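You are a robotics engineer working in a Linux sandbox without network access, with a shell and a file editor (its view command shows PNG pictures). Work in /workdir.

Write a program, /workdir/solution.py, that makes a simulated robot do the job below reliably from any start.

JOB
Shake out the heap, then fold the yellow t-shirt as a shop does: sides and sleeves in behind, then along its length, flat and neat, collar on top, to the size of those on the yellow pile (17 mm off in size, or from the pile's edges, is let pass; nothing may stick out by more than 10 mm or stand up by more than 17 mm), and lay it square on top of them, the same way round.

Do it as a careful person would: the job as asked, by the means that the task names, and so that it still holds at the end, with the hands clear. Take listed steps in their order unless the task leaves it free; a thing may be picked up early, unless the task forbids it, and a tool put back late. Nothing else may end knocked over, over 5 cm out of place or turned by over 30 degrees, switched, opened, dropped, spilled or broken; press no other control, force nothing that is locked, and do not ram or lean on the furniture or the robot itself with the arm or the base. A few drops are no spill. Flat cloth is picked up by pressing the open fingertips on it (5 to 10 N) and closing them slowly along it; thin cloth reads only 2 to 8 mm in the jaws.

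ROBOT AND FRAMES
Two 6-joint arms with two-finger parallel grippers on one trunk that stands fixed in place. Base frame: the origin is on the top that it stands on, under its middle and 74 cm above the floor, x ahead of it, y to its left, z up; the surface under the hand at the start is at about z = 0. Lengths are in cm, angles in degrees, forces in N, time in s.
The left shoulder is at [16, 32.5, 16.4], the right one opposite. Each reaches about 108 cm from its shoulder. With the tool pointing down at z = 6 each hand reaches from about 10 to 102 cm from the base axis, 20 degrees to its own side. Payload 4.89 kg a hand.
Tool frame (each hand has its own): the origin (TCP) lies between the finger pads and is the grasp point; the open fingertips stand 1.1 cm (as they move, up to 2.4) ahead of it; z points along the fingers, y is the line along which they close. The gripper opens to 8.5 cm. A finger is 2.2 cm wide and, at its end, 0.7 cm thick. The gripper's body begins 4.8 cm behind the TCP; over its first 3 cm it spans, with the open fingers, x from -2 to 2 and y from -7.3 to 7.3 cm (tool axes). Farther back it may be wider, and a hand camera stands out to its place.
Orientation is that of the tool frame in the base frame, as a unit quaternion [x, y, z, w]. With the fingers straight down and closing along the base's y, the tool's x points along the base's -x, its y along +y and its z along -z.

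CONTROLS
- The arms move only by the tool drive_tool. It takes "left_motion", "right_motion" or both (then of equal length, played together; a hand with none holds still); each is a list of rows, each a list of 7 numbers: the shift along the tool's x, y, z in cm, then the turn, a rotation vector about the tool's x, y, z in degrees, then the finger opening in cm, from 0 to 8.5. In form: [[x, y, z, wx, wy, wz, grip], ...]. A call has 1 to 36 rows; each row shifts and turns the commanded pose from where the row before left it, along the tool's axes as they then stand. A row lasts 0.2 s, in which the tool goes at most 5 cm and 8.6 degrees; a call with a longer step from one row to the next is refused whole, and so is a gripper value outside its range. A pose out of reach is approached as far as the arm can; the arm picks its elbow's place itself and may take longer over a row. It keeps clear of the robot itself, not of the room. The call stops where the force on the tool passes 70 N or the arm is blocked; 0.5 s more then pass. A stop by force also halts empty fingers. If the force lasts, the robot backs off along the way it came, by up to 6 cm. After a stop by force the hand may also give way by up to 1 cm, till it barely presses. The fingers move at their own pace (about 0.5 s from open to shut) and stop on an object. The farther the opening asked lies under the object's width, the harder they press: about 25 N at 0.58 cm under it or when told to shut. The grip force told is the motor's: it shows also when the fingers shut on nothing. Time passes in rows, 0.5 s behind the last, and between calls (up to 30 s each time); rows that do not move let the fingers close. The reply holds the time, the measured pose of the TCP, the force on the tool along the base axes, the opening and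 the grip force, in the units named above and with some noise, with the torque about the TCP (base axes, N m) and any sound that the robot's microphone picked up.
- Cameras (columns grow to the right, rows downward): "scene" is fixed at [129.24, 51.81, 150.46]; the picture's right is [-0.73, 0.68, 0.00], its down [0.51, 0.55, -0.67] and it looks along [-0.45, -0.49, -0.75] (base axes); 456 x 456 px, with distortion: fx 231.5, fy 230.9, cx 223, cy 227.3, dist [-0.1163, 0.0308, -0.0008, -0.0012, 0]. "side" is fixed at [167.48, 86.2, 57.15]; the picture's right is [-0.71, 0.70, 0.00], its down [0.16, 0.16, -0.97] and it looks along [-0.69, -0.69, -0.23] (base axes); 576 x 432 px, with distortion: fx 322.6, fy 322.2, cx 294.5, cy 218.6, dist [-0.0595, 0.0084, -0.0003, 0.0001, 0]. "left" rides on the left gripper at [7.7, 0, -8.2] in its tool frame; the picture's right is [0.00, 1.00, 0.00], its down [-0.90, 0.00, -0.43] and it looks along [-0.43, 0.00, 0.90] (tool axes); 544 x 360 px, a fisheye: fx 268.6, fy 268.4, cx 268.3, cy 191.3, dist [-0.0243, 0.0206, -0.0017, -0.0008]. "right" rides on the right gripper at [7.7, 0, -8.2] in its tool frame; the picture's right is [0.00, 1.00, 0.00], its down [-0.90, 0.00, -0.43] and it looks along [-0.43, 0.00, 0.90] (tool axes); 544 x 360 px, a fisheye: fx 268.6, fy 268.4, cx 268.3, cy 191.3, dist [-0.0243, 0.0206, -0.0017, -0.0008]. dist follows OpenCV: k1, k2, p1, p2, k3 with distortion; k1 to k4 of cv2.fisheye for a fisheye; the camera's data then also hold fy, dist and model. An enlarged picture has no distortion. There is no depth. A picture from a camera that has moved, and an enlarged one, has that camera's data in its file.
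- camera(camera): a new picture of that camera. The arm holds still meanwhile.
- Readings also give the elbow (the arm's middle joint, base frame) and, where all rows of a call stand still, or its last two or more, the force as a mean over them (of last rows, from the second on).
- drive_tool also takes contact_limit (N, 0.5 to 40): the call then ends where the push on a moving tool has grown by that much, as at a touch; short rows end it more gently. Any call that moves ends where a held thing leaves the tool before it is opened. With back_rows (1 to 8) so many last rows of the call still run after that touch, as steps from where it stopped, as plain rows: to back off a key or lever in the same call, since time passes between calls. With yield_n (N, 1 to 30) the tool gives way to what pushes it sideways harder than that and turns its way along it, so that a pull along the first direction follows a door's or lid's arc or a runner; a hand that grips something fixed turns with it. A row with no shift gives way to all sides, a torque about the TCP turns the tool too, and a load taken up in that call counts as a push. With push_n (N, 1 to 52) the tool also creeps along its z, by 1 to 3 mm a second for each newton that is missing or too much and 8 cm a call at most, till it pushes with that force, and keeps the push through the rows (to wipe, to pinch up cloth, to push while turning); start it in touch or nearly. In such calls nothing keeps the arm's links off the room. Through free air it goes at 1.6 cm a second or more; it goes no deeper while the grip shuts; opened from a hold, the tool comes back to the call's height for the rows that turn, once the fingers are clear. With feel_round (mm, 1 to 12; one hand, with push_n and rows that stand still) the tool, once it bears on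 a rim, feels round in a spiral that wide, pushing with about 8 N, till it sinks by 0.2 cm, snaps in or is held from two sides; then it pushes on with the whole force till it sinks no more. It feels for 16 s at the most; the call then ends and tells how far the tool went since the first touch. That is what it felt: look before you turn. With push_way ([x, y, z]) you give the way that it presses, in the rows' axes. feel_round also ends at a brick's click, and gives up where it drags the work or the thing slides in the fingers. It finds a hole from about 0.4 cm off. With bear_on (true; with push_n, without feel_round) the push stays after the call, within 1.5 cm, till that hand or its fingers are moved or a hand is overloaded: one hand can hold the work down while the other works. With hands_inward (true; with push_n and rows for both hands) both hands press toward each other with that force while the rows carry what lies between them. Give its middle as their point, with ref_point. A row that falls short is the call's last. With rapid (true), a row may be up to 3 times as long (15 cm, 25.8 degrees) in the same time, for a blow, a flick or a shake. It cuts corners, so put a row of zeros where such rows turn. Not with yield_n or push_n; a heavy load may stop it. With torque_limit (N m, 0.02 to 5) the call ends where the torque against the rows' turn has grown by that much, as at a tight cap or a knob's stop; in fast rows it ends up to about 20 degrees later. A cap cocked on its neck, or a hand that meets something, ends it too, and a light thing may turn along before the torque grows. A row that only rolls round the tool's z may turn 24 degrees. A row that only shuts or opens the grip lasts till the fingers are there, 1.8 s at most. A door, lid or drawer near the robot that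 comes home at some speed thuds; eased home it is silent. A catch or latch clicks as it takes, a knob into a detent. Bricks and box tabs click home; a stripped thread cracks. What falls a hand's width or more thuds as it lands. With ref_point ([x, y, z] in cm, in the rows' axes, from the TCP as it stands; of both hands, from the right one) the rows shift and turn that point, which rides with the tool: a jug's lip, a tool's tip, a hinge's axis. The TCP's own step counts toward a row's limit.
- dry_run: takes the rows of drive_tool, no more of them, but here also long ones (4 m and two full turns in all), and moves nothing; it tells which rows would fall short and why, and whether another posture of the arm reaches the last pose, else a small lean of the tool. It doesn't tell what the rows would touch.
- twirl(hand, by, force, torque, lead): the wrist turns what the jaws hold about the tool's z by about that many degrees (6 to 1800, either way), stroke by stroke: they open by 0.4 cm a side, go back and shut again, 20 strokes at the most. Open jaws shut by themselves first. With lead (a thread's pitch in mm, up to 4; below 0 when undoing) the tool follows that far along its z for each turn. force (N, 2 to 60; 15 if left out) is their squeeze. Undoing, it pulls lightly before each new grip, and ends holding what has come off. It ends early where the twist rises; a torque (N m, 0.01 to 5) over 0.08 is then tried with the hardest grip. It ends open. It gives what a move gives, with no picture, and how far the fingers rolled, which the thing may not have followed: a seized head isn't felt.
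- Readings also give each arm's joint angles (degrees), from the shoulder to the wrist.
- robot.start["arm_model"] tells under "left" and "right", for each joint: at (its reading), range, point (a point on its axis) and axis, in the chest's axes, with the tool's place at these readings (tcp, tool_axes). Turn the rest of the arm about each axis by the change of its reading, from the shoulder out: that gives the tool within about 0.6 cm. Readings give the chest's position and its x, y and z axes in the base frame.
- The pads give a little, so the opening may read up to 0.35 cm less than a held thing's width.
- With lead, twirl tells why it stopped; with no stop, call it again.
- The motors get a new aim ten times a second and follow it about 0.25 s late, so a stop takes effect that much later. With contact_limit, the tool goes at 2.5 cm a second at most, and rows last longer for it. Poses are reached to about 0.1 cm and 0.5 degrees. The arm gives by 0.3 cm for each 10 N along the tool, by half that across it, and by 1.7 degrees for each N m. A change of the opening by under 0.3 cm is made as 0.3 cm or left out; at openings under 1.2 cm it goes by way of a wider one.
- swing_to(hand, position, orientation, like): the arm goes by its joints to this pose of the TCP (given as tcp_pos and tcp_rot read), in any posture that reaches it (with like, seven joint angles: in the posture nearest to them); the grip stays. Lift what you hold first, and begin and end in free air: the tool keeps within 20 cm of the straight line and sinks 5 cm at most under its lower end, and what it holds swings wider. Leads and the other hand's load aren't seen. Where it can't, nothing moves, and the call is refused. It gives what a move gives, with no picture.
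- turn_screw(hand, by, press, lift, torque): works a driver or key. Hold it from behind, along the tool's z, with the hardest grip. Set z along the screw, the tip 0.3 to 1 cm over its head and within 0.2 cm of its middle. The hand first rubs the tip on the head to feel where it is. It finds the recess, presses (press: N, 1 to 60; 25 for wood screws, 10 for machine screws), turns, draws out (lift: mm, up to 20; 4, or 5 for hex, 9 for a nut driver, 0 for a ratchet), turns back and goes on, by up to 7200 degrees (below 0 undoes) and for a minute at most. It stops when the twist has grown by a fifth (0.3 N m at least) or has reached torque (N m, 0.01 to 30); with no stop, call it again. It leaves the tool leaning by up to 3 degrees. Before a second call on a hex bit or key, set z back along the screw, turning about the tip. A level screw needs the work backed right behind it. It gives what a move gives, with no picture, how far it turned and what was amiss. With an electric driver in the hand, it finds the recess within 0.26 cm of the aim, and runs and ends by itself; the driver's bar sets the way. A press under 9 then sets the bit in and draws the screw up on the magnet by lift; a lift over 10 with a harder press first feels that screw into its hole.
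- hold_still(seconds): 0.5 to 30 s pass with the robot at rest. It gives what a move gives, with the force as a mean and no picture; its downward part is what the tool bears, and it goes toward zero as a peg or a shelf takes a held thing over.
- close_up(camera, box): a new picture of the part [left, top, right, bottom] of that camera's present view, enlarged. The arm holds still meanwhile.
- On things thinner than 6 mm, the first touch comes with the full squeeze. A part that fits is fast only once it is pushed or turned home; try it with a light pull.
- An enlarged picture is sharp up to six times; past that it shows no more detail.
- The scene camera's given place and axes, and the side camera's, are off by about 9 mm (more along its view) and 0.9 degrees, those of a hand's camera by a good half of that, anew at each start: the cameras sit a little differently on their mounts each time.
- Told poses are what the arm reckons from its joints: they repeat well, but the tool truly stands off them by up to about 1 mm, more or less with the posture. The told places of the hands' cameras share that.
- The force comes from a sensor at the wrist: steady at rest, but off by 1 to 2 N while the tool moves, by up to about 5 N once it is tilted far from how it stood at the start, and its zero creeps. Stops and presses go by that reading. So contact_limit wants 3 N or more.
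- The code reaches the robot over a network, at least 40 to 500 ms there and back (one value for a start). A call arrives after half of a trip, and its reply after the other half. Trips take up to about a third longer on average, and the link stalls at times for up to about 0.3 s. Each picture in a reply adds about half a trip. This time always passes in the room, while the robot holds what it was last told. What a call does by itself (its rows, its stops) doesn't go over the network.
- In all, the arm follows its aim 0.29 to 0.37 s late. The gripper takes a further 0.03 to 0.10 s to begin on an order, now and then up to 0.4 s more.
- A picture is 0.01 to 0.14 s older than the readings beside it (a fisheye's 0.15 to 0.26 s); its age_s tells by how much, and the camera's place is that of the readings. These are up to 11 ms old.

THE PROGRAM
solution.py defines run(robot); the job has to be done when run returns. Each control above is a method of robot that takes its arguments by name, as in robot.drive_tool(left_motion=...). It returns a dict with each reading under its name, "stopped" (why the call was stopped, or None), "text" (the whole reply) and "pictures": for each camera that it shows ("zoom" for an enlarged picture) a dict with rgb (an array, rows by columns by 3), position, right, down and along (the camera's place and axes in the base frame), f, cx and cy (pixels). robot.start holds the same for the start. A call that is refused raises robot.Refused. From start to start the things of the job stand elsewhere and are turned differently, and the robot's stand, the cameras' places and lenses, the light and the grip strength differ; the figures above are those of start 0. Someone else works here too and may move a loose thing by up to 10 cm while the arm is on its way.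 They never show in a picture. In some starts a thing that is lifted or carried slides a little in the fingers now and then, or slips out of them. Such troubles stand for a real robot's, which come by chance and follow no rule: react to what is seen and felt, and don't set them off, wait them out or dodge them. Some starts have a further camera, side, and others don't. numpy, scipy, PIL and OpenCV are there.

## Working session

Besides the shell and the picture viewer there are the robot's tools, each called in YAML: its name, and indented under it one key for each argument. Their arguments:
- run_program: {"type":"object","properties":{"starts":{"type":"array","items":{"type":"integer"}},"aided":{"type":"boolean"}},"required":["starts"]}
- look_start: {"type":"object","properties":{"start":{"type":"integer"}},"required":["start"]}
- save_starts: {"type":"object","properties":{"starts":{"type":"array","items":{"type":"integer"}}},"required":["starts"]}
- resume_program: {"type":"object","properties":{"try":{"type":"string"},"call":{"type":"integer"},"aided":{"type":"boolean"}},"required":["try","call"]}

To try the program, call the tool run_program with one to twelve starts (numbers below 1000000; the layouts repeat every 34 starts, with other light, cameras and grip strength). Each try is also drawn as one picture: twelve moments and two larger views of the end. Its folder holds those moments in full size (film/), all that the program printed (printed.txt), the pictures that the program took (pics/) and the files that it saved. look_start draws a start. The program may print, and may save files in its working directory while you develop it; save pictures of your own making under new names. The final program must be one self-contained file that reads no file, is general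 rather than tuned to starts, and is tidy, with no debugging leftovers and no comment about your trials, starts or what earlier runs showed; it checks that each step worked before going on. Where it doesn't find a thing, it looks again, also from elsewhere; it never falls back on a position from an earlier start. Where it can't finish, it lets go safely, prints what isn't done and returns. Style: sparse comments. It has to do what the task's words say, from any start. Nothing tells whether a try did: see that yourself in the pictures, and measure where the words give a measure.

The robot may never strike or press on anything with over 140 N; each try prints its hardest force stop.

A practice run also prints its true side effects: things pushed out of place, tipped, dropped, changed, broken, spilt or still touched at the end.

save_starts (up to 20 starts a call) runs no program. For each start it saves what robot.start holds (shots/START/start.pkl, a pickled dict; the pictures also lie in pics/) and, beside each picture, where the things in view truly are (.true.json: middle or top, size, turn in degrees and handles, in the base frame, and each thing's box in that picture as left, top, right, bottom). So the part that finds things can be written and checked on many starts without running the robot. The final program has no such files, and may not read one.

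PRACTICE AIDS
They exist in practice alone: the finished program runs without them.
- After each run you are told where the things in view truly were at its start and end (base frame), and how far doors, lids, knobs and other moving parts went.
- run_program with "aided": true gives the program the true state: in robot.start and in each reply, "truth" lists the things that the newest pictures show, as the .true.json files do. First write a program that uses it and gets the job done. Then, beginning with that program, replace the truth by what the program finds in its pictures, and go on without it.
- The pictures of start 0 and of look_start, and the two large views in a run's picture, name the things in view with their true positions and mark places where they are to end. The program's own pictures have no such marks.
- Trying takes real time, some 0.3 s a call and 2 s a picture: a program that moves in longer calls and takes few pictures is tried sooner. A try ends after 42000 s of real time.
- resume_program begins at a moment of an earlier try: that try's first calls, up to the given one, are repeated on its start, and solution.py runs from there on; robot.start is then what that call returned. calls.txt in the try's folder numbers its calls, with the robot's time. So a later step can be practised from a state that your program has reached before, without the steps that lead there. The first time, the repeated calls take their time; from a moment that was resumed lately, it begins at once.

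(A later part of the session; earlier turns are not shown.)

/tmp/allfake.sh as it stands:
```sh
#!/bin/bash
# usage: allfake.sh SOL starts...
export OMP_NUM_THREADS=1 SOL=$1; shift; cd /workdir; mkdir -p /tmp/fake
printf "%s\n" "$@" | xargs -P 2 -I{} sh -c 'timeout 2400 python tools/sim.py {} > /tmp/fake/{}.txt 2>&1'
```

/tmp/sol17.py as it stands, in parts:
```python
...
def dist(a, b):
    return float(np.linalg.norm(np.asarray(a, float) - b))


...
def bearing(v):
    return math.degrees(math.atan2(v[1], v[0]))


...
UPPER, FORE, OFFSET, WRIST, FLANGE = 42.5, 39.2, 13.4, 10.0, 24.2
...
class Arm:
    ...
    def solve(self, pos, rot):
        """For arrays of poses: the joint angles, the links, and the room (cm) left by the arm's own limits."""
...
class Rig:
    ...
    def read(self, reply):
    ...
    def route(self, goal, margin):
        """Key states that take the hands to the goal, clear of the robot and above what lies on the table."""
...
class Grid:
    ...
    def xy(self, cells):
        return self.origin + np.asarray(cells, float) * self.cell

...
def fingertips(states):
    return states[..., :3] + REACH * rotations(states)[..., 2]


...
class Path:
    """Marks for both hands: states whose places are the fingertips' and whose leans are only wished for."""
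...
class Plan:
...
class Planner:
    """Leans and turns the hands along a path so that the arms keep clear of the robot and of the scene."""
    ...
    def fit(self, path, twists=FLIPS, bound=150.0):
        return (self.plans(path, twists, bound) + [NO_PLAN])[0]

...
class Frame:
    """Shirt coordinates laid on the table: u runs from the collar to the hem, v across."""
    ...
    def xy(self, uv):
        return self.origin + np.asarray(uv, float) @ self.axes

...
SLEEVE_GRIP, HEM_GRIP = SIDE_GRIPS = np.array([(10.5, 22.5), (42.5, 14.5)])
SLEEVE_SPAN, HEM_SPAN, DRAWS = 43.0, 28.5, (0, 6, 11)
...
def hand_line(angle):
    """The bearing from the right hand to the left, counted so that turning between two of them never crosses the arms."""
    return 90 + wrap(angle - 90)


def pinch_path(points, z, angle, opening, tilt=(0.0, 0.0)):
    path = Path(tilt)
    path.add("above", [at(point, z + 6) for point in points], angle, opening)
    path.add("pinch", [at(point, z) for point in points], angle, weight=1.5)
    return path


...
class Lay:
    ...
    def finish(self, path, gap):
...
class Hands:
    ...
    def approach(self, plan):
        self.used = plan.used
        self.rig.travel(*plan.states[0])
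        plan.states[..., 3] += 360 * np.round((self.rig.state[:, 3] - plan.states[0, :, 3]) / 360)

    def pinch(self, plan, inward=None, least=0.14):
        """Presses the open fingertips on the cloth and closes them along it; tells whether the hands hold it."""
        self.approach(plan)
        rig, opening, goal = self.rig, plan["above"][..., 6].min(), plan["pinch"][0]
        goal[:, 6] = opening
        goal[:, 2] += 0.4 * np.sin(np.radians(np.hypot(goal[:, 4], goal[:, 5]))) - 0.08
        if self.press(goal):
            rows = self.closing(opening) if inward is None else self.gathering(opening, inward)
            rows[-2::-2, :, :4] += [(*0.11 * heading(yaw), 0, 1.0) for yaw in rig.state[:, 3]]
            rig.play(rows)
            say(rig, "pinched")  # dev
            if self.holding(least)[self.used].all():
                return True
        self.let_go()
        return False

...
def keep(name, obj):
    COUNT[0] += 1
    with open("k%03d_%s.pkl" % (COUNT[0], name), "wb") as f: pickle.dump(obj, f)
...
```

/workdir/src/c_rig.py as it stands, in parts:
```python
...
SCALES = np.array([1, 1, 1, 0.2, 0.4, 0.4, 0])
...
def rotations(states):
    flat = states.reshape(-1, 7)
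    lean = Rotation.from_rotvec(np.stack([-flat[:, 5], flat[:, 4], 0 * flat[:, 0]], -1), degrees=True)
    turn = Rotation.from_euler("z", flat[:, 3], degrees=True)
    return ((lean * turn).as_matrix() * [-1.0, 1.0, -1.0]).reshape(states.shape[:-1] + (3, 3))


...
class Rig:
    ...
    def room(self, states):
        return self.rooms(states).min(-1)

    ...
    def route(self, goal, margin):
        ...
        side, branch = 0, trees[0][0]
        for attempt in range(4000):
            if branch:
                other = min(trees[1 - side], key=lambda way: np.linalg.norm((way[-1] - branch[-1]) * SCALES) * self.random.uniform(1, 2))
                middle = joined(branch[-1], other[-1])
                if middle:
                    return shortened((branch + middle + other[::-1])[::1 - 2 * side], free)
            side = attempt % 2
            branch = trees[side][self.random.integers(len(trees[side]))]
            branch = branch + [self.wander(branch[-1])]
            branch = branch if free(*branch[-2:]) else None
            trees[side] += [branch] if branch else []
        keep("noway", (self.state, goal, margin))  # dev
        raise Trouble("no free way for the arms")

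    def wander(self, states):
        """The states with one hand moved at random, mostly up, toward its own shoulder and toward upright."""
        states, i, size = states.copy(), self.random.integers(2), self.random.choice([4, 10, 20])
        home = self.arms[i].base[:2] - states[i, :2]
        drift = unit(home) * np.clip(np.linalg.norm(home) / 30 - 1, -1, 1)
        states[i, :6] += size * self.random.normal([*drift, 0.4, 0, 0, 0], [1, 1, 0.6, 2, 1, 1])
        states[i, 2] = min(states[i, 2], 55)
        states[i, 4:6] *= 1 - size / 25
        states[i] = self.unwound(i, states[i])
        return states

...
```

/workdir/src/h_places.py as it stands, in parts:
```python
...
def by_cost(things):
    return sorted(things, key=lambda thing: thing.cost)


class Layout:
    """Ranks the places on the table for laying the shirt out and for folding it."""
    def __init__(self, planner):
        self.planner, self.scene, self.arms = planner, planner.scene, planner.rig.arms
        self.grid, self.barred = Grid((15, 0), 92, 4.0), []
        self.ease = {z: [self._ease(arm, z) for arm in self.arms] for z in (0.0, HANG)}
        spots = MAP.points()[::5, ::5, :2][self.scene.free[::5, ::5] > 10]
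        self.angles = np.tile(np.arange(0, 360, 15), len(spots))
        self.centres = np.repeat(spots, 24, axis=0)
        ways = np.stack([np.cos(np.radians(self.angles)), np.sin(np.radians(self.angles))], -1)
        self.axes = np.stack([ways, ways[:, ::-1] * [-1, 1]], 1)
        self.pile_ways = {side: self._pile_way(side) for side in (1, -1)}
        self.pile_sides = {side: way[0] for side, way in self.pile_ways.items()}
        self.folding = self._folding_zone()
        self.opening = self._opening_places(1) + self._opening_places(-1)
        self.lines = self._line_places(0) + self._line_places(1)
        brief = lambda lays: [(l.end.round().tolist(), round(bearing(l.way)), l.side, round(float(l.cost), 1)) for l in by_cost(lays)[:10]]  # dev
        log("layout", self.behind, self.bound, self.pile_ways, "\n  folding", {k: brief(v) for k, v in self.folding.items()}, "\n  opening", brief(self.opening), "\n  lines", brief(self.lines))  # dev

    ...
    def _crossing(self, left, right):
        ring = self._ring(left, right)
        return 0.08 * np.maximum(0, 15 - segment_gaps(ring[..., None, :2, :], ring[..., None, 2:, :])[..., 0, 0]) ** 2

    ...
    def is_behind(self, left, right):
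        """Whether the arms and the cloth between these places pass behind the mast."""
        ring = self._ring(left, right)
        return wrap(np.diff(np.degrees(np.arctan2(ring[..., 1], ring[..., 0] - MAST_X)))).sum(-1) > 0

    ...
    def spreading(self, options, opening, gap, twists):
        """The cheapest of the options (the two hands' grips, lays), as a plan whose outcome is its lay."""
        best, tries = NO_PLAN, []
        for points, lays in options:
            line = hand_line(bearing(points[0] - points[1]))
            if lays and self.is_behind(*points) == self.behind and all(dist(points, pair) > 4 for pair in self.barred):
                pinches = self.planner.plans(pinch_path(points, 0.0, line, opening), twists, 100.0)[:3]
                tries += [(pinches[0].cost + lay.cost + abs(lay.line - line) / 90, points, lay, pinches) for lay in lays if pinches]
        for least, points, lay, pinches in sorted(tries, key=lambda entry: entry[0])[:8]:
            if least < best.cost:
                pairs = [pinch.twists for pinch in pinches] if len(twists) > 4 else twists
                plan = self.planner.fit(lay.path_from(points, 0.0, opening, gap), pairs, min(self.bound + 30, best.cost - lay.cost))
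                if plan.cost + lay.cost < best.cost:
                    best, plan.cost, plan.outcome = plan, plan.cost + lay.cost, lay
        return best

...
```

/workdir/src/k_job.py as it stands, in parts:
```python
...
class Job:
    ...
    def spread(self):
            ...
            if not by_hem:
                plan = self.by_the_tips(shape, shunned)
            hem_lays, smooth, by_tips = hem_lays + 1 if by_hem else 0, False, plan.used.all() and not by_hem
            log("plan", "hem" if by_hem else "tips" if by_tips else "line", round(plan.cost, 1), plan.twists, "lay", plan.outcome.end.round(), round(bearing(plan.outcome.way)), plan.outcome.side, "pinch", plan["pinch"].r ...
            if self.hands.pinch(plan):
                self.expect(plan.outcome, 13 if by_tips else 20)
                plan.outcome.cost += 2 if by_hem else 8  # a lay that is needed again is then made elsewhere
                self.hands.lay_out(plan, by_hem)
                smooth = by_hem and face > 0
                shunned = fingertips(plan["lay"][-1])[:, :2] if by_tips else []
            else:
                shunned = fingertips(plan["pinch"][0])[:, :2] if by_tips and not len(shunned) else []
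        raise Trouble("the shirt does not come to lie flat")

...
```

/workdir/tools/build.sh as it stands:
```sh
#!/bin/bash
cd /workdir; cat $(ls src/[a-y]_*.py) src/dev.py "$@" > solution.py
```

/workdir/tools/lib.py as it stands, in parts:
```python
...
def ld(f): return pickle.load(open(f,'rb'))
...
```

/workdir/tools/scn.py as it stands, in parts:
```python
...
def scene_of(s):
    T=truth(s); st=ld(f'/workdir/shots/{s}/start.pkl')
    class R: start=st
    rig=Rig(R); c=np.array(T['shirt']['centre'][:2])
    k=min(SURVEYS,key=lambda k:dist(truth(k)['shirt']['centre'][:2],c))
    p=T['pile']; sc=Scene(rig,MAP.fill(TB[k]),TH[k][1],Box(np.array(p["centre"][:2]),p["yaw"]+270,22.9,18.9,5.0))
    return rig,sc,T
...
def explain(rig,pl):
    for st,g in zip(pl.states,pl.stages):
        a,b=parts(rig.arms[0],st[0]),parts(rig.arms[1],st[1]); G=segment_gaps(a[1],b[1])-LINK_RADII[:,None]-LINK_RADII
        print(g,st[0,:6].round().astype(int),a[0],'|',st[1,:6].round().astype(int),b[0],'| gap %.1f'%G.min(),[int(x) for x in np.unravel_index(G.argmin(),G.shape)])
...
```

```bash
cd /workdir; python - <<'E'
def sub(f,a,b,n=1):
    s=open(f).read(); assert s.count(a)>=1,(f,a); assert n!=1 or s.count(a)==1,(f,a,s.count(a)); open(f,'w').write(s.replace(a,b))
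H='src/h_places.py'
sub(H,"self.grid, self.barred = Grid","self.grid, self.missed = Grid")
sub(H,"all(dist(points, pair) > 4 for pair in self.barred)","sum(dist(points, pair) < 4 for pair in self.missed) < 2")
J='src/j_hands.py'
sub(J,'''        self.approach(plan)
        rig, opening, goal''','''        try:
            self.approach(plan)
        except Trouble as trouble:
            print("Not pinched:", trouble)
            return False
        rig, opening, goal''')
K='src/k_job.py'
sub(K,'''                smooth = by_hem and face > 0
''','''                smooth, self.layout.missed = by_hem and face > 0, []
''')
sub(K,'''                shunned = fingertips(plan["pinch"][0])[:, :2] if by_tips and not len(shunned) else []
''','''                self.layout.missed.append(fingertips(plan["pinch"][0])[:, :2])
                shunned = self.layout.missed[-1] if by_tips and not len(shunned) else []
''')
E
tools/build.sh; cp solution.py /tmp/sol17.py; echo "LIMIT[0]=1e9" >> /tmp/sol17.py; export OMP_NUM_THREADS=1; (timeout 560 /tmp/allfake.sh /tmp/sol17.py 15 32 &) ; sleep 500; cut -c1-420 /tmp/fake/15.txt | head -40;  cut -c1-220 /tmp/fake/32.txt | head -60
```

```text
== start 15
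start 15
calibration 3036 2486 1096 0.0002 [-0.   -0.01  0.01  0.    0.   -0.   -0.   -0.02  0.    0.01 -0.    0.  ]
table 261.6954738705135 [[10.0, -62.0], [67.0, -5.0], [-18.0, 81.0], [-75.0, 24.0]]
yellow [([28.0, -13.3], np.float64(423.25)), ([4.3, 16.6], np.float64(195.0))] others [([-21.0, 65.0], np.float64(306.0))]
as_pile 4.393866989761591 0.003984205424785614 0.9965052633372368 (22.28296661376953, 18.071529388427734) [([25.4, -17.4], np.float64(20.8))] 0.0
pile [ 28.15 -13.22] [217.94  22.95  18.72   4.99   3.28]
layout True 300.0 {1: (np.float64(2.0238283523820204), 6.0, 0.0), -1: (np.float64(1.7187290589838682), 6.0, 0.0)} 
  folding {1: [([-16.0, 8.0], -30, 1, 51.1), ([-13.0, 10.0], -30, 1, 51.9), ([-14.0, 6.0], -45, 1, 52.1), ([-18.0, 10.0], -30, 1, 52.8), ([-16.0, 13.0], -30, 1, 53.0)], -1: []} 
  opening [([-48.0, 39.0], 120, -1, 31.1), ([-51.0, 37.0], 120, -1, 31.4), ([-46.0, 42.0], 120, -1, 39.5), ([-21.0, 4.0], -30, 1, 42.8), ([-53.0, 36.0], 135, -1, 43.6), ([-21.0, 17.0], -15, 1, 44.9), ([-51.0, 38.0], 135, -1, 46.2), ([-26.0, 27.0], 60, -1, 46.5), ([-29.0, 39.0], 75, -1, 47.6), ([-46.0, 36.0], 105, -1, 48.4)] 
  lines [([-53.0, 9.0], -135, 1, 0.1), ([-38.0, -1.0], -105, 1, 0.3), ([-54.0, 18.0], 180, 1, 0.5), ([-62.0, 19.0], -150, 1, 0.9), ([-46.0, 13.0], 135, 1, 1.0), ([-9.0, 14.0], -15, 1, 1.1), ([-51.0, 18.0], 135, 1, 1.1), ([-44.0, 7.0], -165, 1, 1.2), ([-60.0, 23.0], 180, 1, 1.3), ([-41.0, 8.0], 135, 1, 1.4)]
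shape [ 3.8 16.7] area 212 cut 0.0 red []
hem [-10.5 -19.2] 58.5 miss 1.6 red side 0.0
plan line 0.6 (30, 0) lay [-53.   9.] -135 1 pinch [[[12.7, 14.4, 2.4, -195.0, 9.7, -2.6, 0.0], [42.0, -42.0, 30.4, 0.0, 0.0, 0.0, 8.5]]]
   FAKE line [-25.1  38. ] -135.0
shape [-37.   25.9] area 391 cut 0.0 red []
hem [-8.7  0. ] 137.1 miss 0.83 red side 0.0
   armpits [np.float64(42.1), np.float64(40.1)]
plan tips 40.5 (0, 0) lay [-48.  39.] 120 -1 pinch [[[-23.9, 39.0, 2.4, -135.2, 0.0, 0.0, 0.0], [-51.9, 11.2, 2.4, 44.8, -7.1, -7.0, 0.0]]]
gap 42.1
   FAKE -> rect [-53.3  47.8] -60.0 face -1
shape [-39.9  24.6] area 1112 cut 0.0 red [([-43.9, 34.7], np.float64(15.3))]
hem [-53.2  47.9] 299.7 miss 0.16 red side 3.103269361967273
   tucked 5.8 top 11.0 reach 22.0 -22.0
   armpits [np.float64(17.6), np.float64(17.6)]
plan hem 82.1 (0, 0) lay [-16.   8.] -30 1 pinch [[[-44.7, 3.3, 2.4, 30.0, -26.0, -15.0, 0.0], [-20.6, 17.2, 2.2, 210.0, -39.0, -22.5, 0.0]]]
Not pinched: no free way for the arms
shape [-40.   24.6] area 1112 cut 0.0 red [([-43.9, 34.8], np.float64(15.7))]
hem [-53.3  47.9] 299.9 miss 0.15 red side 3.192849534149943
   tucked 5.8 top 11.0 reach 22.1 -22.1
   armpits [np.float64(17.6), np.float64(17.5)]
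plan hem 82.2 (0, 0) lay [-16.   8.] -30 1 pinch [[[-44.7, 3.3, 2.4, 30.0, -26.0, -15.0, 0.0], [-20.6, 17.2, 2.2, 210.0, -39.0, -22.5, 0.0]]]
Not pinched: no free way for the arms
shape [-39.9  24.6] area 1112 cut 0.0 red [([-43.9, 34.7], np.float64(15.0))]
hem [-53.2  47.9] 299.8 miss 0.16 red side 3.1537739258637454
   tucked 5.9 top 11.0 reach 22.1 -22.0
   armpits [np.float64(17.6), np.float64(17.7)]
plan tips 42.8 (60, 0) lay [-51.  37.] 120 -1 pinch [[[-29.4, 47.0, 2.4, -49.3, 6.5, -7.6, 0.0], [-44.6, 3.6, 2.4, 70.7, -3.3, -9.4, 0.0]]]
gap 28.6
   FAKE -> rect [-55.6  45.4] -60.0 face -1
== start 32
start 32
calibration 2534 2349 1232 0.0003 [ 0.01 -0.   -0.    0.    0.    0.   -0.   -0.01 -0.    0.01 -0.   -0.  ]
table 267.21410222649575 [[-37.0, -52.0], [44.0, -52.0], [44.0, 70.0], [-37.0, 70.0]]
yellow [([10.0, -21.1], np.float64(440.75)), ([15.1, 8.9], np.float64(199.75))] others [([32.0, 52.0], np.float64(613.75))]
as_pile 4.401148561388254 0.0024279914796352386 0.9960566711372298 (18.09113311767578, 21.920339584350586) [([5.6, -21.2], np.float64(19.8))] 0.0
pile [ 10.49 -21.05] [162.05  22.57  18.73   5.     3.27]
layout False 300.0 {1: (np.float64(7.063947906895443), 6.0, 0.0), -1: (np.float64(23.643661322010537), 6.0, 0.0)} 
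  folding {1: [([30.0, -1.0], -75, 1, 190.9), ([32.0, -4.0], -75, 1, 202.2), ([27.0, -4.0], -75, 1, 217.4)], -1: [([30.0, -1.0], -75, -1, 180.7), ([32.0, -4.0], -75, -1, 188.1), ([27.0, -4.0], -75, -1, 203.2)]} 
  opening [([22.0, 26.0], 105, 1, 70.8), ([24.0, 29.0], 105, 1, 78.7), ([19.0, 29.0], 105, 1, 79.4), ([22.0, 31.0], 105, 1, 81.4), ([14.0, 1.0], -120, -1, 88.1), ([11.0, -2.0], -120, -1, 105.6), ([22.0, 24.0], 90, 1, 120
  lines [([-24.0, 20.0], 180, 1, 0.3), ([-32.0, 20.0], 180, 1, 0.3), ([-17.0, 20.0], 180, 1, 0.5), ([34.0, 12.0], -15, 1, 0.8), ([19.0, 14.0], -15, 1, 0.8), ([27.0, 20.0], 0, 1, 0.9), ([-29.0, 38.0], 150, 1, 1.1), ([24.0
shape [14.5  8.8] area 212 cut 0.0 red []
hem [-19.1  24.6] 347.0 miss 1.42 red side 0.0
plan tips 93.5 (0, 0) lay [24. 29.] 105 1 pinch [[[9.7, 16.7, 2.4, -58.7, 5.2, -8.5, 0.0], [19.3, 0.9, 2.4, 121.3, 5.2, -8.5, 0.0]]]
gap 42.1
   FAKE -> rect [21.3 38.3] -75.0 face 1
shape [27.7 12.6] area 1077 cut 0.0 red [([23.9, 22.4], np.float64(14.3))]
hem [20.4 38.1] 285.6 miss 0.59 red side -2.424715619327236
   tucked 6.1 top 10.9 reach 20.7 -22.0
   armpits [np.float64(17.7), np.float64(17.5)]
plan hem 224.6 (0, 180) lay [30. -1.] -75 -1 pinch [[[18.3, -6.8, 2.4, 27.7, 8.9, 4.6, 0.0], [43.1, 6.2, 2.4, 387.7, 8.9, 4.6, 0.0]]]
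gap 28.6
   FAKE -> flat [18.8 39.1] -75.0 face 1.0
shape [24.3 17.5] area 1417 cut 0.048 red []
shape [24.3 17.5] area 1415 cut 0.056 red []
hem [18.7 39.1] 285.1 miss 0.07 red side 0.0
   tucked 0.1 top 0.0 reach 23.6 -23.7
sleeves [58, 58]
tugs {(): 200.0}
side 1 frame [18.7 39.2] 285.0 edge [ 6.   7.7 10.5 20.5 23.6 23.2 22.2 21.1 20.1 15.7 15.7 15.7 15.7 15.7
 15.7 15.6 15.7 15.7 15.7 15.7] [np.True_, np.True_]
fold [[10.8, 22.2], [42.4, 14.1]] 7.9 [[[42.9, 34.4, 2.5, 105.0, 3.9, -14.5, 0.0], [43.3, 1.9, 2.4, 105.0, 2.6, -9.7, 0.0]]] [[18.3, 27.2, 3.6, 105.0, -16.4, -35.4, 0.0], [33.9, -0.6, 3.6, 105.0, -26.4, -17.4, 0.0]]
   FAKE -> fold1 [18.8 39.1] -75.0 face 1.0
shape [20.5 16.5] area 1105 cut 0.056 red []
shape [20.5 16.5] area 1105 cut 0.068 red []
refit [np.float32(0.12), np.float32(0.94)]
side 1 frame [18.7 39. ] 284.9 edge [6.2 7.7 9.  9.1 9.1 9.  9.  9.1 9.1 9.1 9.1 9.1 9.1 9.1 9.2 9.1 9.2 9.1
 9.1 9.1] [np.False_, np.False_]
side -1 frame [18.4 39. ] 285.0 edge [ 8.  12.2 16.3 20.4 23.2 22.6 21.6 20.6 19.7 15.3 15.3 15.3 15.3 15.3
 15.3 15.3 15.3 15.3 15.3 15.3] [np.True_, np.True_]
fold [[10.6, -21.7], [42.4, -14.1]] 10.4 [[[0.3, 22.5, 2.4, -75.0, 7.8, -29.0, 0.0], [15.7, -5.7, 2.4, 105.0, 0.0, 0.0, 0.0]]] [[23.5, 29.4, 4.6, -75.0, 13.5, -11.9, 0.0], [25.3, -3.5, 3.5, 105.0, 31.6, -1.9, 0.0]]
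   FAKE -> fold2 [18.8 39.1] -75.0 face 1.0
shape [24.3 17.3] area 792 cut 0.055 red []
shape [24.3 17.3] area 790 cut 0.055 red []
refit [np.float32(0.07), np.float32(1.59)]
side -1 frame [18.7 39.1] 284.7 edge [7.3 9.4 9.4 9.4 9.4 9.4 9.3 9.4 9.3 9.3 9.3 9.3 9.3 9.3 9.3 9.2 9.2 9.2
 9.2 9.2] [np.False_, np.False_]
strip [18.5 39. ] [2.851e+02 4.400e+01 1.840e+01 1.000e-01] [17.1 18.4 18.5 18.5 18.4 18.4 18.5 18.4 18.4 18.4 18.5 18.4 18.4 18.5
 18.5 18.5 18.5 18.4 18.4 18.4]
hem fold 59.6 [[[22.4, -4.3, 2.4, 15.1, -4.8, -1.3, 0.0], [37.0, -0.4, 2.5, 195.1, 14.5, 3.9, 0.0]]] [[13.7, 25.8, 4.3, 15.1, -12.8, -29.4, 0.0], [28.1, 30.1, 4.5, 195.1, 3.9, -14.5, 0.0]]
   FAKE -> fold3 [20.3 33.3] -75.0 face 1.0
shape [23.1 22.2] area 405 cut 0.0 red []
box [20.1 33.2] [285.1  22.3  18.5   0.  285.1]
as_pile 4.402331970632076 0.004150748252868652 0.9965906721399773 (18.24183464050293, 22.16985321044922) [([5.5, -21.3], np.float64(20.6))] 0.0
pile [ 10.5  -21.07] [162.05  22.84  18.86   5.     3.42]
stack [20.1 33.2] [285.1  22.3  18.5] 9.2 [[[32.8, 15.3, 2.8, -164.9, 16.6, -3.8, 0.0], [18.2, 11.3, 2.8, 15.1, 2.1, -7.7, 0.0]]] [[5.7, -12.1, 9.2, -108.0, 11.1, 1.7, 0.0], [-0.6, -25.0, 8.6, 72.0, -36.5, 17.1, 0.0]]
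   placed at [[8.3, -6.8], [8.2, 7.4]]
   FAKE -> done [20.3 33.3] -75.0 face 1.0
top covered 1.00 peak 2.41 jut 0.06 print [-0.97  0.11] [([6.4, -21.8], np.float64(22.4))]
== end 32 done clock 248 awake 40 minroom 3.4 cpu 202
```

```bash
cd /workdir; cat tools/scn.py; cat > /tmp/c4.py <<'E'
exec(open('/workdir/tools/scn.py').read())
log=lambda *a:None
for s in map(int,sys.argv[1:]):
    rig,sc,T=scene_of(s); t=time.time(); print('==',s)
    L=Layout(Planner(rig,sc))
    print({k:[(l.end.round().tolist(),round(bearing(l.way)),round(l.cost)) for l in v] for k,v in L.folding.items()})
    for lay in by_cost(L.opening)[:22]:
        out=[]
        for sd in (1,-1):
            for ahead in (10,15):
                fr=Frame(lay.end+ahead*lay.way,bearing(lay.way)+180); pts=fr.xy(HEM_GRIP*[[1,sd],[1,-sd]])
                pl=L.planner.fit(pinch_path(pts,0.0,hand_line(fr.angle+90*sd),2.7),bound=100)
                out.append('%5.1f/%4.1f%s'%(pl.cost,L._crossing(*pts),'B' if L.is_behind(*pts) else 'f'))
        print(lay.end.round(),round(bearing(lay.way)),lay.side,round(lay.cost,1),'own %.1f'%L.planner.fit(lay.finish(Path(),SLEEVE_SPAN),bound=300).cost,out,flush=True)
E
export OMP_NUM_THREADS=1; python /tmp/c4.py 15 > /tmp/c4_15.txt 2>&1 & python /tmp/c4.py 12 > /tmp/c4_12.txt 2>&1; wait; cat /tmp/c4_15.txt /tmp/c4_12.txt
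```

```text
exec(open('/workdir/tools/lib.py').read())
TB=ld('/tmp/TB.pkl');TH=ld('/tmp/TH.pkl')
HANDSET={28:dict(centre=[4.5,-20,4],yaw=-90),32:dict(centre=[10.5,-21,4],yaw=-108)}
def truth(s):
    T={'pile':HANDSET[s]} if s in HANDSET else {}
    for f in glob.glob(f'/workdir/shots/{s}/pics/*.true.json'):
        for t in json.load(open(f))['things']:
            if t['name']=='yellow t-shirt': T['shirt']=t
            if t['name']=='folded yellow t-shirt' and t['centre'][2]>3: T['pile']=t
    return T
def scene_of(s):
    T=truth(s); st=ld(f'/workdir/shots/{s}/start.pkl')
    class R: start=st
    rig=Rig(R); c=np.array(T['shirt']['centre'][:2])
    k=min(SURVEYS,key=lambda k:dist(truth(k)['shirt']['centre'][:2],c))
    p=T['pile']; sc=Scene(rig,MAP.fill(TB[k]),TH[k][1],Box(np.array(p["centre"][:2]),p["yaw"]+270,22.9,18.9,5.0))
    return rig,sc,T
def show(pl,rig):
    if pl.states is None: return 'none'
    L=pl.states[...,4:6]; n=np.linalg.norm(L,axis=-1)
    return 'cost %.1f tw %s pinch %s max %s end %s room %.1f'%(pl.cost,pl.twists,L[1].round().tolist(),n.max(0).round(),L[-4].round().tolist(),rig.room(densify(pl.states)).min())
def parts(arm,st):
    rot=rotations(st); j,l,r=arm.solve(st[:3],rot)
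    own=segment_gaps(l[:3],l[5:])-LINK_RADII[:3,None]-LINK_RADII[5:]
    hand=segment_gaps(l[4:5],l[8:])-LINK_RADII[4]-LINK_RADII[8:]
    mast=segment_gaps(MAST,l[2:])-MAST_RADII[:,None]-LINK_RADII[2:]
    a=np.unravel_index(own.argmin(),own.shape); m=np.unravel_index(mast.argmin(),mast.shape)
    return 'r%.1f j%s own%d-%d %.1f hand %.1f mast%d-%d %.1f'%(r,j.round().astype(int),a[0],a[1]+5,own.min(),hand.min(),m[0],m[1]+2,mast.min()),l
def explain(rig,pl):
    for st,g in zip(pl.states,pl.stages):
        a,b=parts(rig.arms[0],st[0]),parts(rig.arms[1],st[1]); G=segment_gaps(a[1],b[1])-LINK_RADII[:,None]-LINK_RADII
        print(g,st[0,:6].round().astype(int),a[0],'|',st[1,:6].round().astype(int),b[0],'| gap %.1f'%G.min(),[int(x) for x in np.unravel_index(G.argmin(),G.shape)])
def loose(pl,path,twists=FLIPS):
    """best plan regardless of clearance"""
    coarse=np.broadcast_to(LEANS,(len(path.marks),*LEANS.shape)); best=None
    for pair in twists:
        cost,chain=pl.together([pl.options(i,path,pair[i],coarse) for i in (0,1)],1e9)
        fine=[pl.options(i,path,pair[i],LEANS[chain[i]][:,None]+NUDGES) for i in (0,1)]; cost,chain=pl.together(fine,1e9)
        st=np.stack([side[0][np.arange(len(p)),p] for side,p in zip(fine,chain)],1)
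        if best is None or cost<best.cost: best=Plan(cost,st,path.stages,pair)
    return best
== 15
{1: [([-13.0, 10.0], -30, 52), ([-16.0, 8.0], -30, 55), ([-16.0, 13.0], -30, 52), ([-18.0, 10.0], -30, 56), ([-14.0, 6.0], -45, 52)], -1: []}
[-48.  39.] 120 -1 31.5 own 8.7 ['  0.1/ 0.0B', '  0.1/ 0.0B', '  1.2/10.5B', '  2.5/15.0B']
[-51.  37.] 120 -1 31.9 own 9.3 ['  0.0/ 0.0B', '  0.0/ 0.0B', '  2.2/10.1B', '  3.5/14.3B']
[-46.  42.] 120 -1 33.2 own 9.6 ['  0.3/ 0.0B', '  0.3/ 0.0B', '  0.6/10.9B', '  1.9/15.9B']
[-21.   6.] -30 1 40.7 own 6.9 ['  6.6/18.0B', '  8.8/18.0B', '  0.1/ 0.0B', '  0.0/ 0.0B']
[-53.  36.] 135 -1 44.3 own 5.4 ['  0.3/ 0.0B', '  0.1/ 0.0B', ' 14.7/18.0B', ' 13.8/18.0B']
[-51.  38.] 135 -1 44.7 own 6.3 ['  0.5/ 0.0B', '  0.4/ 0.0B', ' 24.3/18.0B', ' 19.5/18.0B']
[-21.  17.] -15 1 45.3 own 8.3 ['  8.9/18.0B', ' 23.5/18.0B', '  1.2/ 0.0B', '  0.6/ 0.0B']
[-26.  27.] 60 -1 47.1 own 24.3 [' 19.9/ 9.7B', '  7.4/ 6.8B', '  0.0/ 0.0B', '  0.0/ 0.0B']
[-53.  41.] 135 -1 48.1 own 11.3 ['  0.5/ 0.0B', '  0.3/ 0.0B', ' 19.7/18.0B', ' 17.0/18.0B']
[-29.  39.] 75 -1 48.3 own 37.4 ['  2.8/ 0.2B', '  0.6/ 0.0B', '  9.9/ 0.0B', ' 15.7/ 0.0B']
[-19.  14.] -15 1 50.3 own 6.8 [' 13.6/18.0B', '  inf/18.0B', '  0.6/ 0.0B', '  0.2/ 0.0B']
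[-43.  44.] 120 -1 51.6 own 23.1 ['  0.6/ 0.0B', '  0.6/ 0.0B', '  0.2/11.4f', '  2.2/16.8B']
[-48.  41.] 135 -1 52.4 own 7.8 ['  1.0/ 0.0B', '  0.8/ 0.0B', ' 20.1/18.0f', '  inf/18.0f']
[-16.   1.] -30 1 53.1 own 9.0 [' 11.0/18.0B', '  inf/18.0B', '  0.0/ 0.0B', '  0.0/ 0.0B']
[-27.  36.] 75 -1 53.2 own 23.3 ['  inf/ 0.2B', '  1.2/ 0.0B', '  3.0/ 0.0B', ' 15.4/ 0.0B']
[-48.  36.] 135 -1 54.5 own 21.1 ['  0.5/ 0.0B', '  0.5/ 0.0B', '  2.6/18.0f', ' 21.0/18.0B']
[-51.  33.] 135 -1 56.5 own 20.4 ['  0.3/ 0.0B', '  0.2/ 0.0B', '  2.9/18.0B', ' 14.2/18.0B']
[-16.  12.] -15 1 57.2 own 5.7 ['  inf/18.0B', '  inf/18.0B', '  0.2/ 0.0B', '  0.0/ 0.0B']
[-18.  20.] 0 1 57.3 own 6.3 ['  inf/18.0B', '  inf/18.0B', '  0.5/ 0.0B', '  0.3/ 0.0B']
[-43.  39.] 120 -1 57.5 own 41.9 ['  0.3/ 0.0B', '  0.3/ 0.0B', '  0.3/ 8.0B', '  0.6/12.3B']
[-20.  22.] 0 1 57.9 own 6.7 ['  inf/18.0B', '  inf/18.0B', '  1.0/ 0.0B', '  0.7/ 0.0B']
[-18.  25.] 0 1 60.6 own 10.0 ['  inf/18.0B', '  inf/18.0B', '  1.2/ 0.0B', '  0.9/ 0.0B']
== 12
{1: [([-13.0, 10.0], -30, 57), ([-16.0, 8.0], -30, 58), ([-18.0, 10.0], -30, 63), ([-14.0, 6.0], -45, 58)], -1: []}
[-48.  39.] 120 -1 32.6 own 8.7 ['  0.1/ 0.0B', '  0.1/ 0.0B', '  1.2/10.5B', '  2.5/15.0B']
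[-51.  37.] 120 -1 32.9 own 9.3 ['  0.0/ 0.0B', '  0.0/ 0.0B', '  2.2/10.1B', '  3.5/14.3B']
[-46.  42.] 120 -1 34.0 own 9.3 ['  0.3/ 0.0B', '  0.3/ 0.0B', '  0.6/10.9B', '  1.9/15.9B']
[-43.  44.] 120 -1 38.5 own 11.1 ['  0.6/ 0.0B', '  0.6/ 0.0B', '  0.2/11.4f', '  2.2/16.8B']
[-21.   6.] -30 1 40.7 own 6.9 ['  6.6/18.0B', '  8.8/18.0B', '  0.1/ 0.0B', '  0.0/ 0.0B']
[-53.  36.] 135 -1 44.3 own 5.4 ['  0.3/ 0.0B', '  0.1/ 0.0B', ' 14.7/18.0B', ' 13.8/18.0B']
[-51.  38.] 135 -1 44.5 own 6.2 ['  0.5/ 0.0B', '  0.4/ 0.0B', ' 24.1/18.0B', ' 19.5/18.0B']
[-21.  17.] -15 1 45.2 own 8.3 ['  8.9/18.0B', ' 23.5/18.0B', '  1.2/ 0.0B', '  0.6/ 0.0B']
[-26.  27.] 60 -1 47.2 own 24.4 [' 20.0/ 9.7B', '  7.4/ 6.8B', '  0.0/ 0.0B', '  0.0/ 0.0B']
[-53.  41.] 135 -1 48.7 own 11.2 ['  0.5/ 0.0B', '  0.3/ 0.0B', ' 19.7/18.0B', ' 17.0/18.0B']
[-29.  39.] 75 -1 49.7 own 37.4 ['  2.8/ 0.2B', '  0.6/ 0.0B', '  9.9/ 0.0B', ' 15.8/ 0.0B']
[-19.  14.] -15 1 50.3 own 6.8 [' 13.6/18.0B', '  inf/18.0B', '  0.6/ 0.0B', '  0.2/ 0.0B']
[-48.  41.] 135 -1 51.6 own 7.6 ['  1.0/ 0.0B', '  0.8/ 0.0B', ' 20.3/18.0f', '  inf/18.0f']
[-16.   1.] -30 1 53.1 own 9.0 [' 11.0/18.0B', '  inf/18.0B', '  0.0/ 0.0B', '  0.0/ 0.0B']
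[-27.  36.] 75 -1 53.5 own 23.3 ['  inf/ 0.2B', '  1.2/ 0.0B', '  3.0/ 0.0B', ' 15.4/ 0.0B']
[-48.  36.] 135 -1 54.5 own 21.1 ['  0.5/ 0.0B', '  0.5/ 0.0B', '  2.6/18.0f', ' 21.0/18.0B']
[-51.  33.] 135 -1 56.5 own 20.4 ['  0.3/ 0.0B', '  0.2/ 0.0B', '  2.9/18.0B', ' 14.2/18.0B']
[-16.  12.] -15 1 57.2 own 5.7 ['  inf/18.0B', '  inf/18.0B', '  0.2/ 0.0B', '  0.0/ 0.0B']
[-18.  20.] 0 1 57.3 own 6.3 ['  inf/18.0B', '  inf/18.0B', '  0.5/ 0.0B', '  0.3/ 0.0B']
[-43.  39.] 120 -1 57.5 own 41.9 ['  0.3/ 0.0B', '  0.3/ 0.0B', '  0.3/ 8.0B', '  0.6/12.3B']
[-20.  22.] 0 1 57.9 own 6.7 ['  inf/18.0B', '  inf/18.0B', '  1.0/ 0.0B', '  0.7/ 0.0B']
[-21.  26.] 15 1 60.6 own 9.8 ['  inf/18.0B', '  inf/18.0B', '  0.4/ 0.0B', '  0.3/ 0.0B']
```

```bash
cd /workdir; ls -lt /tmp/noway_* | head -3; cat > /tmp/nw2.py <<'E'
exec(open('/workdir/tools/scn.py').read())
rig,sc,T=scene_of(15)
for f in sorted(glob.glob('/tmp/noway_*.pkl'),key=os.path.getmtime)[-3:]:
    st,goal,m=ld(f); print(f); explain(rig,Plan(0,np.array([st,goal]),['a','b']))
    for k in range(2):
        rig.state=st.copy(); t=time.time()
        try: w=rig.route(goal,m); print('ok',len(w),round(time.time()-t,1))
        except Trouble: print('fail',round(time.time()-t,1))
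    up=goal.copy(); up[:,2]=17
    explain(rig,Plan(0,np.array([up,[goal[0]+[0,0,15,0,0,0,0],goal[1]]]),['up','leftup']))
print(rig.arms[0].limits,rig.arms[1].limits)
E
export OMP_NUM_THREADS=1; python /tmp/nw2.py
```

```text
-rw-r--r-- 1 agent agent 417 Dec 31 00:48 /tmp/noway_678090.pkl
-rw-r--r-- 1 agent agent 417 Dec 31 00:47 /tmp/noway_678074.pkl
-rw-r--r-- 1 agent agent 417 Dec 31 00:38 /tmp/noway_677511.pkl
/tmp/noway_677511.pkl
a [-20  22  47  32  17   1] r10.3 j[104 -32  97  70  74 137] own2-6 27.9 hand 19.8 mast3-7 13.6 | [ 29 -14  30  50   0   0] r10.8 j[ 28 -22 114  92  90 -22] own1-8 24.4 hand 10.8 mast1-2 20.5 | gap 43.9 [5, 7]
b [-51  12   8 -30 -43  25] r8.0 j[154  47  68  81 129 136] own2-6 28.0 hand 10.3 mast2-3 23.9 | [-20   3   8 150 -56  32] r3.2 j[118  47  71  57 119 -15] own2-6 28.3 hand 4.8 mast2-4 2.2 | gap 4.9 [4, 6]
ok 6 14.5
fail 14.7
up [-51  12  17 -30 -43  25] r8.0 j[154  42  62  71 129 136] own2-6 28.1 hand 10.3 mast2-3 23.9 | [-20   3  17 150 -56  32] r2.4 j[118  42  66  47 119 -15] own2-8 26.6 hand 3.9 mast2-4 1.4 | gap 3.5 [4, 6]
leftup [-51  12  23 -30 -43  25] r8.0 j[154  41  56  63 129 136] own2-6 28.2 hand 10.3 mast2-3 24.0 | [-20   3   8 150 -56  32] r3.2 j[118  47  71  57 119 -15] own2-6 28.3 hand 4.8 mast2-4 2.2 | gap 5.6 [10, 7]
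/tmp/noway_678074.pkl
a [ -50   28   49 -252  -11    7] r5.8 j[157  21  43  56 101 -94] own2-6 28.3 hand 9.4 mast3-4 23.6 | [ 29 -14  30  50   0   0] r10.8 j[ 28 -22 114  92  90 -22] own1-8 24.4 hand 10.8 mast1-2 20.5 | gap 50.0 [0, 9]
b [-45   3   8  30 -26 -15] r4.6 j[134  43  67  81  98 166] own2-6 28.0 hand 14.5 mast2-4 12.6 | [-21  17   8 210 -39 -22] r3.4 j[118  36  96 134 135 -94] own2-6 28.1 hand 3.9 mast2-4 2.4 | gap 3.6 [4, 6]
fail 16.0
fail 16.8
up [-45   3  17  30 -26 -15] r4.6 j[134  40  59  70  98 166] own2-6 28.1 hand 14.5 mast2-4 12.1 | [-21  17  17 210 -39 -22] r2.5 j[118  29  92 123 135 -94] own2-6 28.2 hand 3.9 mast2-4 1.5 | gap 1.9 [4, 6]
leftup [-45   3  23  30 -26 -15] r4.6 j[134  39  51  61  98 166] own2-6 28.2 hand 14.5 mast2-4 11.7 | [-21  17   8 210 -39 -22] r3.4 j[118  36  96 134 135 -94] own2-6 28.1 hand 3.9 mast2-4 2.4 | gap 4.2 [10, 7]
/tmp/noway_678090.pkl
a [ -40   28   52 -170   -8    3] r8.9 j[150   7  55  56  96 -19] own2-8 27.6 hand 8.9 mast3-5 16.4 | [ 29 -14  30  50   0   0] r10.8 j[ 28 -22 114  92  90 -22] own1-8 24.4 hand 10.8 mast1-2 20.5 | gap 50.0 [0, 9]
b [-45   3   8  30 -26 -15] r4.6 j[134  43  67  81  98 166] own2-6 28.0 hand 14.5 mast2-4 12.6 | [-21  17   8 210 -39 -22] r3.3 j[117  36  96 134 135 -94] own2-6 28.1 hand 3.9 mast2-4 2.3 | gap 3.7 [4, 6]
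ok 4 5.4
fail 14.6
up [-45   3  17  30 -26 -15] r4.6 j[134  40  60  70  98 166] own2-6 28.1 hand 14.5 mast2-4 12.1 | [-21  17  17 210 -39 -22] r2.4 j[117  29  92 123 135 -94] own2-6 28.2 hand 3.9 mast2-4 1.4 | gap 1.9 [4, 6]
leftup [-45   3  23  30 -26 -15] r4.6 j[134  39  52  61  98 166] own2-6 28.2 hand 14.5 mast2-4 11.7 | [-21  17   8 210 -39 -22] r3.3 j[117  36  96 134 135 -94] own2-6 28.1 hand 3.9 mast2-4 2.3 | gap 4.2 [10, 7]
[[-170.  170.]
 [ -95.  112.]
 [   2.  164.]
 [ -66.  273.]
 [-170.  170.]
 [-175.  175.]] [[-170.  170.]
 [ -95.  112.]
 [   2.  164.]
 [ -66.  273.]
 [-170.  170.]
 [-175.  175.]]
```

```bash
cd /workdir; cat > /tmp/nw3.py <<'E'
exec(open('/workdir/tools/scn.py').read())
import inspect
src=open('/workdir/src/c_rig.py').read()
old='''            branch = trees[side][self.random.integers(len(trees[side]))]
'''
V={'0':old,
'far':'''            picks = [trees[side][k] for k in self.random.integers(len(trees[side]), size=4)]
            branch = max(picks, key=lambda way: np.linalg.norm((way[-1] - way[0]) * SCALES, axis=-1).min())
''',
'recent':'''            branch = trees[side][int(len(trees[side]) * self.random.random() ** 0.2)]
''',
'room':'''            picks = [trees[side][k] for k in self.random.integers(len(trees[side]), size=4)]
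            branch = picks[self.room(np.array([way[-1] for way in picks])).argmax()]
''',
'near':'''            picks = [trees[side][k] for k in self.random.integers(len(trees[side]), size=5)]
            branch = min(picks, key=lambda way: sum(max(30,dist(state[:2], arm.base[:2])) for state, arm in zip(way[-1], self.arms)))
''',
}
st0=ld('/workdir/shots/15/start.pkl')
class R: start=st0
for name in sys.argv[1:]:
    G=dict(globals()); exec(src.replace(old,V[name]),G); G['keep']=lambda *a:None
    rig=G['Rig'](R); out=[]
    for f in ['/tmp/noway_677511.pkl','/tmp/noway_678074.pkl','/tmp/noway_678090.pkl']:
        st,goal,m=ld(f)
        for k in range(4):
            rig.state=st.copy(); t=time.time()
            try: w=rig.route(goal,m); out.append('%d/%.0fs'%(len(w),time.time()-t))
            except G['Trouble']: out.append('FAIL')
    print(name,out,flush=True)
E
export OMP_NUM_THREADS=1; python /tmp/nw3.py far recent > /tmp/a.txt 2>&1 & python /tmp/nw3.py room near > /tmp/b.txt 2>&1; wait; cat /tmp/a.txt /tmp/b.txt
```

```text
far ['FAIL', '6/2s', '5/1s', 'FAIL', 'FAIL', 'FAIL', 'FAIL', 'FAIL', 'FAIL', 'FAIL', 'FAIL', 'FAIL']
recent ['FAIL', '3/4s', '6/2s', 'FAIL', 'FAIL', 'FAIL', 'FAIL', 'FAIL', 'FAIL', 'FAIL', 'FAIL', 'FAIL']
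room ['5/24s', 'FAIL', 'FAIL', '6/4s', 'FAIL', 'FAIL', 'FAIL', 'FAIL', 'FAIL', 'FAIL', 'FAIL', 'FAIL']
near ['6/10s', 'FAIL', 'FAIL', 'FAIL', 'FAIL', 'FAIL', 'FAIL', 'FAIL', 'FAIL', 'FAIL', 'FAIL', 'FAIL']
```

```bash
cd /workdir; sed -i 's/w=rig.route(goal,m); out/w=rig.route(goal,float(os.environ["M"])); out/' /tmp/nw3.py; export OMP_NUM_THREADS=1; M=3.0 python /tmp/nw3.py 0 > /tmp/a.txt 2>&1 & M=3.0 python /tmp/nw3.py room > /tmp/b.txt 2>&1; wait; cat /tmp/a.txt /tmp/b.txt
```

```text
0 ['3/10s', 'FAIL', 'FAIL', 'FAIL', 'FAIL', 'FAIL', 'FAIL', 'FAIL', 'FAIL', 'FAIL', '5/4s', 'FAIL']
room ['FAIL', 'FAIL', '6/1s', '4/8s', 'FAIL', 'FAIL', 'FAIL', 'FAIL', 'FAIL', 'FAIL', 'FAIL', 'FAIL']
```

```bash
cd /workdir; cat > /tmp/nw3.py <<'E'
exec(open('/workdir/tools/scn.py').read())
src=open('/workdir/src/c_rig.py').read()
old='''        states[i, 4:6] *= 1 - size / 25
'''
V={'0':old,
'wrist':'''        wrist = states[i, :3] - FLANGE * rotations(states[i])[:, 2]
        states[i, 4:6] *= 1 - size / 25
        if self.random.random() < 0.5:
            states[i, :2] = wrist[:2] + FLANGE * rotations(states[i])[:2, 2]
''',
'wrist2':'''        wrist = states[i, :3] - FLANGE * rotations(states[i])[:, 2]
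        states[i, 4:6] *= self.random.random()
        states[i, :2] = wrist[:2] + FLANGE * rotations(states[i])[:2, 2]
''',
}
st0=ld('/workdir/shots/15/start.pkl')
class R: start=st0
for name in sys.argv[1:]:
    s=src.replace(old,V[name.rstrip('n')])
    if name[-1]=='n': s=s.replace("[1, 1, 0.6, 2, 1, 1])","np.array([1, 1, 0.6, 2, 1, 1]) * self.random.random())")
    G=dict(globals()); exec(s,G); G['keep']=lambda *a:None
    rig=G['Rig'](R); out=[]
    for f in ['/tmp/noway_677511.pkl','/tmp/noway_678074.pkl','/tmp/noway_678090.pkl']:
        st,goal,m=ld(f)
        for k in range(4):
            rig.state=st.copy(); t=time.time()
            try: w=rig.route(goal,m); out.append('%d/%.0fs'%(len(w),time.time()-t))
            except G['Trouble']: out.append('FAIL')
    print(name,out,flush=True)
E
export OMP_NUM_THREADS=1; python /tmp/nw3.py wrist wristn > /tmp/a.txt 2>&1 & python /tmp/nw3.py wrist2 wrist2n > /tmp/b.txt 2>&1; wait; cat /tmp/a.txt /tmp/b.txt
```

```text
wrist ['FAIL', 'FAIL', 'FAIL', '4/7s', 'FAIL', 'FAIL', 'FAIL', 'FAIL', 'FAIL', 'FAIL', 'FAIL', 'FAIL']
wristn ['3/4s', 'FAIL', 'FAIL', '6/10s', 'FAIL', 'FAIL', 'FAIL', 'FAIL', 'FAIL', 'FAIL', 'FAIL', 'FAIL']
wrist2 ['FAIL', '4/1s', 'FAIL', '6/8s', 'FAIL', 'FAIL', 'FAIL', 'FAIL', 'FAIL', 'FAIL', 'FAIL', 'FAIL']
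wrist2n ['FAIL', '6/3s', 'FAIL', 'FAIL', 'FAIL', 'FAIL', 'FAIL', 'FAIL', 'FAIL', 'FAIL', 'FAIL', 'FAIL']
```

```bash
cd /workdir; cat > /tmp/nw4.py <<'E'
exec(open('/workdir/tools/scn.py').read())
src=open('/workdir/src/c_rig.py').read().replace('keep("noway", (self.state, goal, margin))','self.trees=trees')
st0=ld('/workdir/shots/15/start.pkl')
class R: start=st0
G=dict(globals()); exec(src,G); rig=G['Rig'](R)
st,goal,m=ld('/tmp/noway_678074.pkl'); rig.state=st.copy()
try: rig.route(goal,m)
except G['Trouble']:
    for t in rig.trees:
        S=np.array([w[-1] for w in t]); print(len(t),'depth',max(map(len,t)))
        for i in (0,1):
            J=rig.arms[i].solve(S[:,i,:3],rotations(S[:,i]))[0]
            print(i,np.percentile(S[:,i,:6],[0,10,50,90,100],axis=0).round().T.tolist(),'j1',np.percentile(J[:,0],[0,10,50,100]).round(),'j6',np.percentile(J[:,5],[0,10,50,90,100]).round())
E
export OMP_NUM_THREADS=1; python /tmp/nw4.py
```

```text
1491 depth 16
0 [[-61.0, -50.0, -37.0, -15.0, 32.0], [-11.0, 17.0, 28.0, 37.0, 48.0], [28.0, 42.0, 51.0, 55.0, 55.0], [-316.0, -271.0, -249.0, 7.0, 117.0], [-26.0, -12.0, -5.0, 4.0, 17.0], [-17.0, -4.0, 4.0, 10.0, 21.0]] j1 [ 17. 108. 149. 162.] j6 [-167. -133.  -94.  131.  166.]
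1 [[-45.0, 8.0, 29.0, 45.0, 73.0], [-87.0, -32.0, -15.0, 2.0, 20.0], [18.0, 31.0, 48.0, 55.0, 55.0], [-226.0, -1.0, 52.0, 98.0, 195.0], [-22.0, -7.0, -0.0, 6.0, 17.0], [-22.0, -8.0, -1.0, 6.0, 17.0]] j1 [-111.   -7.   28.  162.] j6 [-160.  -87.  -26.   49.  157.]
504 depth 18
0 [[-63.0, -48.0, -31.0, -14.0, 49.0], [-10.0, 11.0, 26.0, 38.0, 50.0], [8.0, 32.0, 53.0, 55.0, 55.0], [-321.0, -260.0, -14.0, 22.0, 65.0], [-26.0, -9.0, -1.0, 6.0, 15.0], [-16.0, -8.0, -1.0, 6.0, 18.0]] j1 [ 16. 107. 137. 162.] j6 [-166. -119.  122.  158.  167.]
1 [[-23.0, -21.0, -21.0, -21.0, -21.0], [14.0, 17.0, 17.0, 17.0, 17.0], [8.0, 8.0, 8.0, 8.0, 17.0], [209.0, 210.0, 210.0, 210.0, 210.0], [-39.0, -39.0, -39.0, -39.0, -33.0], [-22.0, -22.0, -22.0, -22.0, -20.0]] j1 [118. 118. 118. 119.] j6 [-94. -94. -94. -94. -91.]
```

```bash
cd /workdir; sed -i 's/    if name\[-1\]/    s=s.replace("+ 2 * np.linalg.norm(away","+ %s * np.linalg.norm(away"%os.environ["SL"])\n    if name[-1]/' /tmp/nw3.py;  export OMP_NUM_THREADS=1; SL=1 python /tmp/nw3.py 0 0n > /tmp/a.txt 2>&1 & SL=1 python /tmp/nw3.py wrist wristn > /tmp/b.txt 2>&1; wait; cat /tmp/a.txt /tmp/b.txt
```

```text
0 ['4/0s', '3/2s', '3/1s', '3/2s', '3/2s', 'FAIL', '5/5s', 'FAIL', '5/9s', '4/1s', 'FAIL', 'FAIL']
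0n ['3/1s', '3/1s', '4/3s', '4/1s', 'FAIL', '4/9s', 'FAIL', '4/7s', 'FAIL', 'FAIL', 'FAIL', 'FAIL']
wrist ['5/3s', '2/1s', '3/3s', '5/2s', '4/2s', '5/5s', 'FAIL', '6/3s', '3/1s', '5/2s', '4/1s', '4/15s']
wristn ['3/7s', '3/0s', '2/0s', '2/1s', 'FAIL', 'FAIL', '4/9s', 'FAIL', 'FAIL', 'FAIL', 'FAIL', 'FAIL']
```

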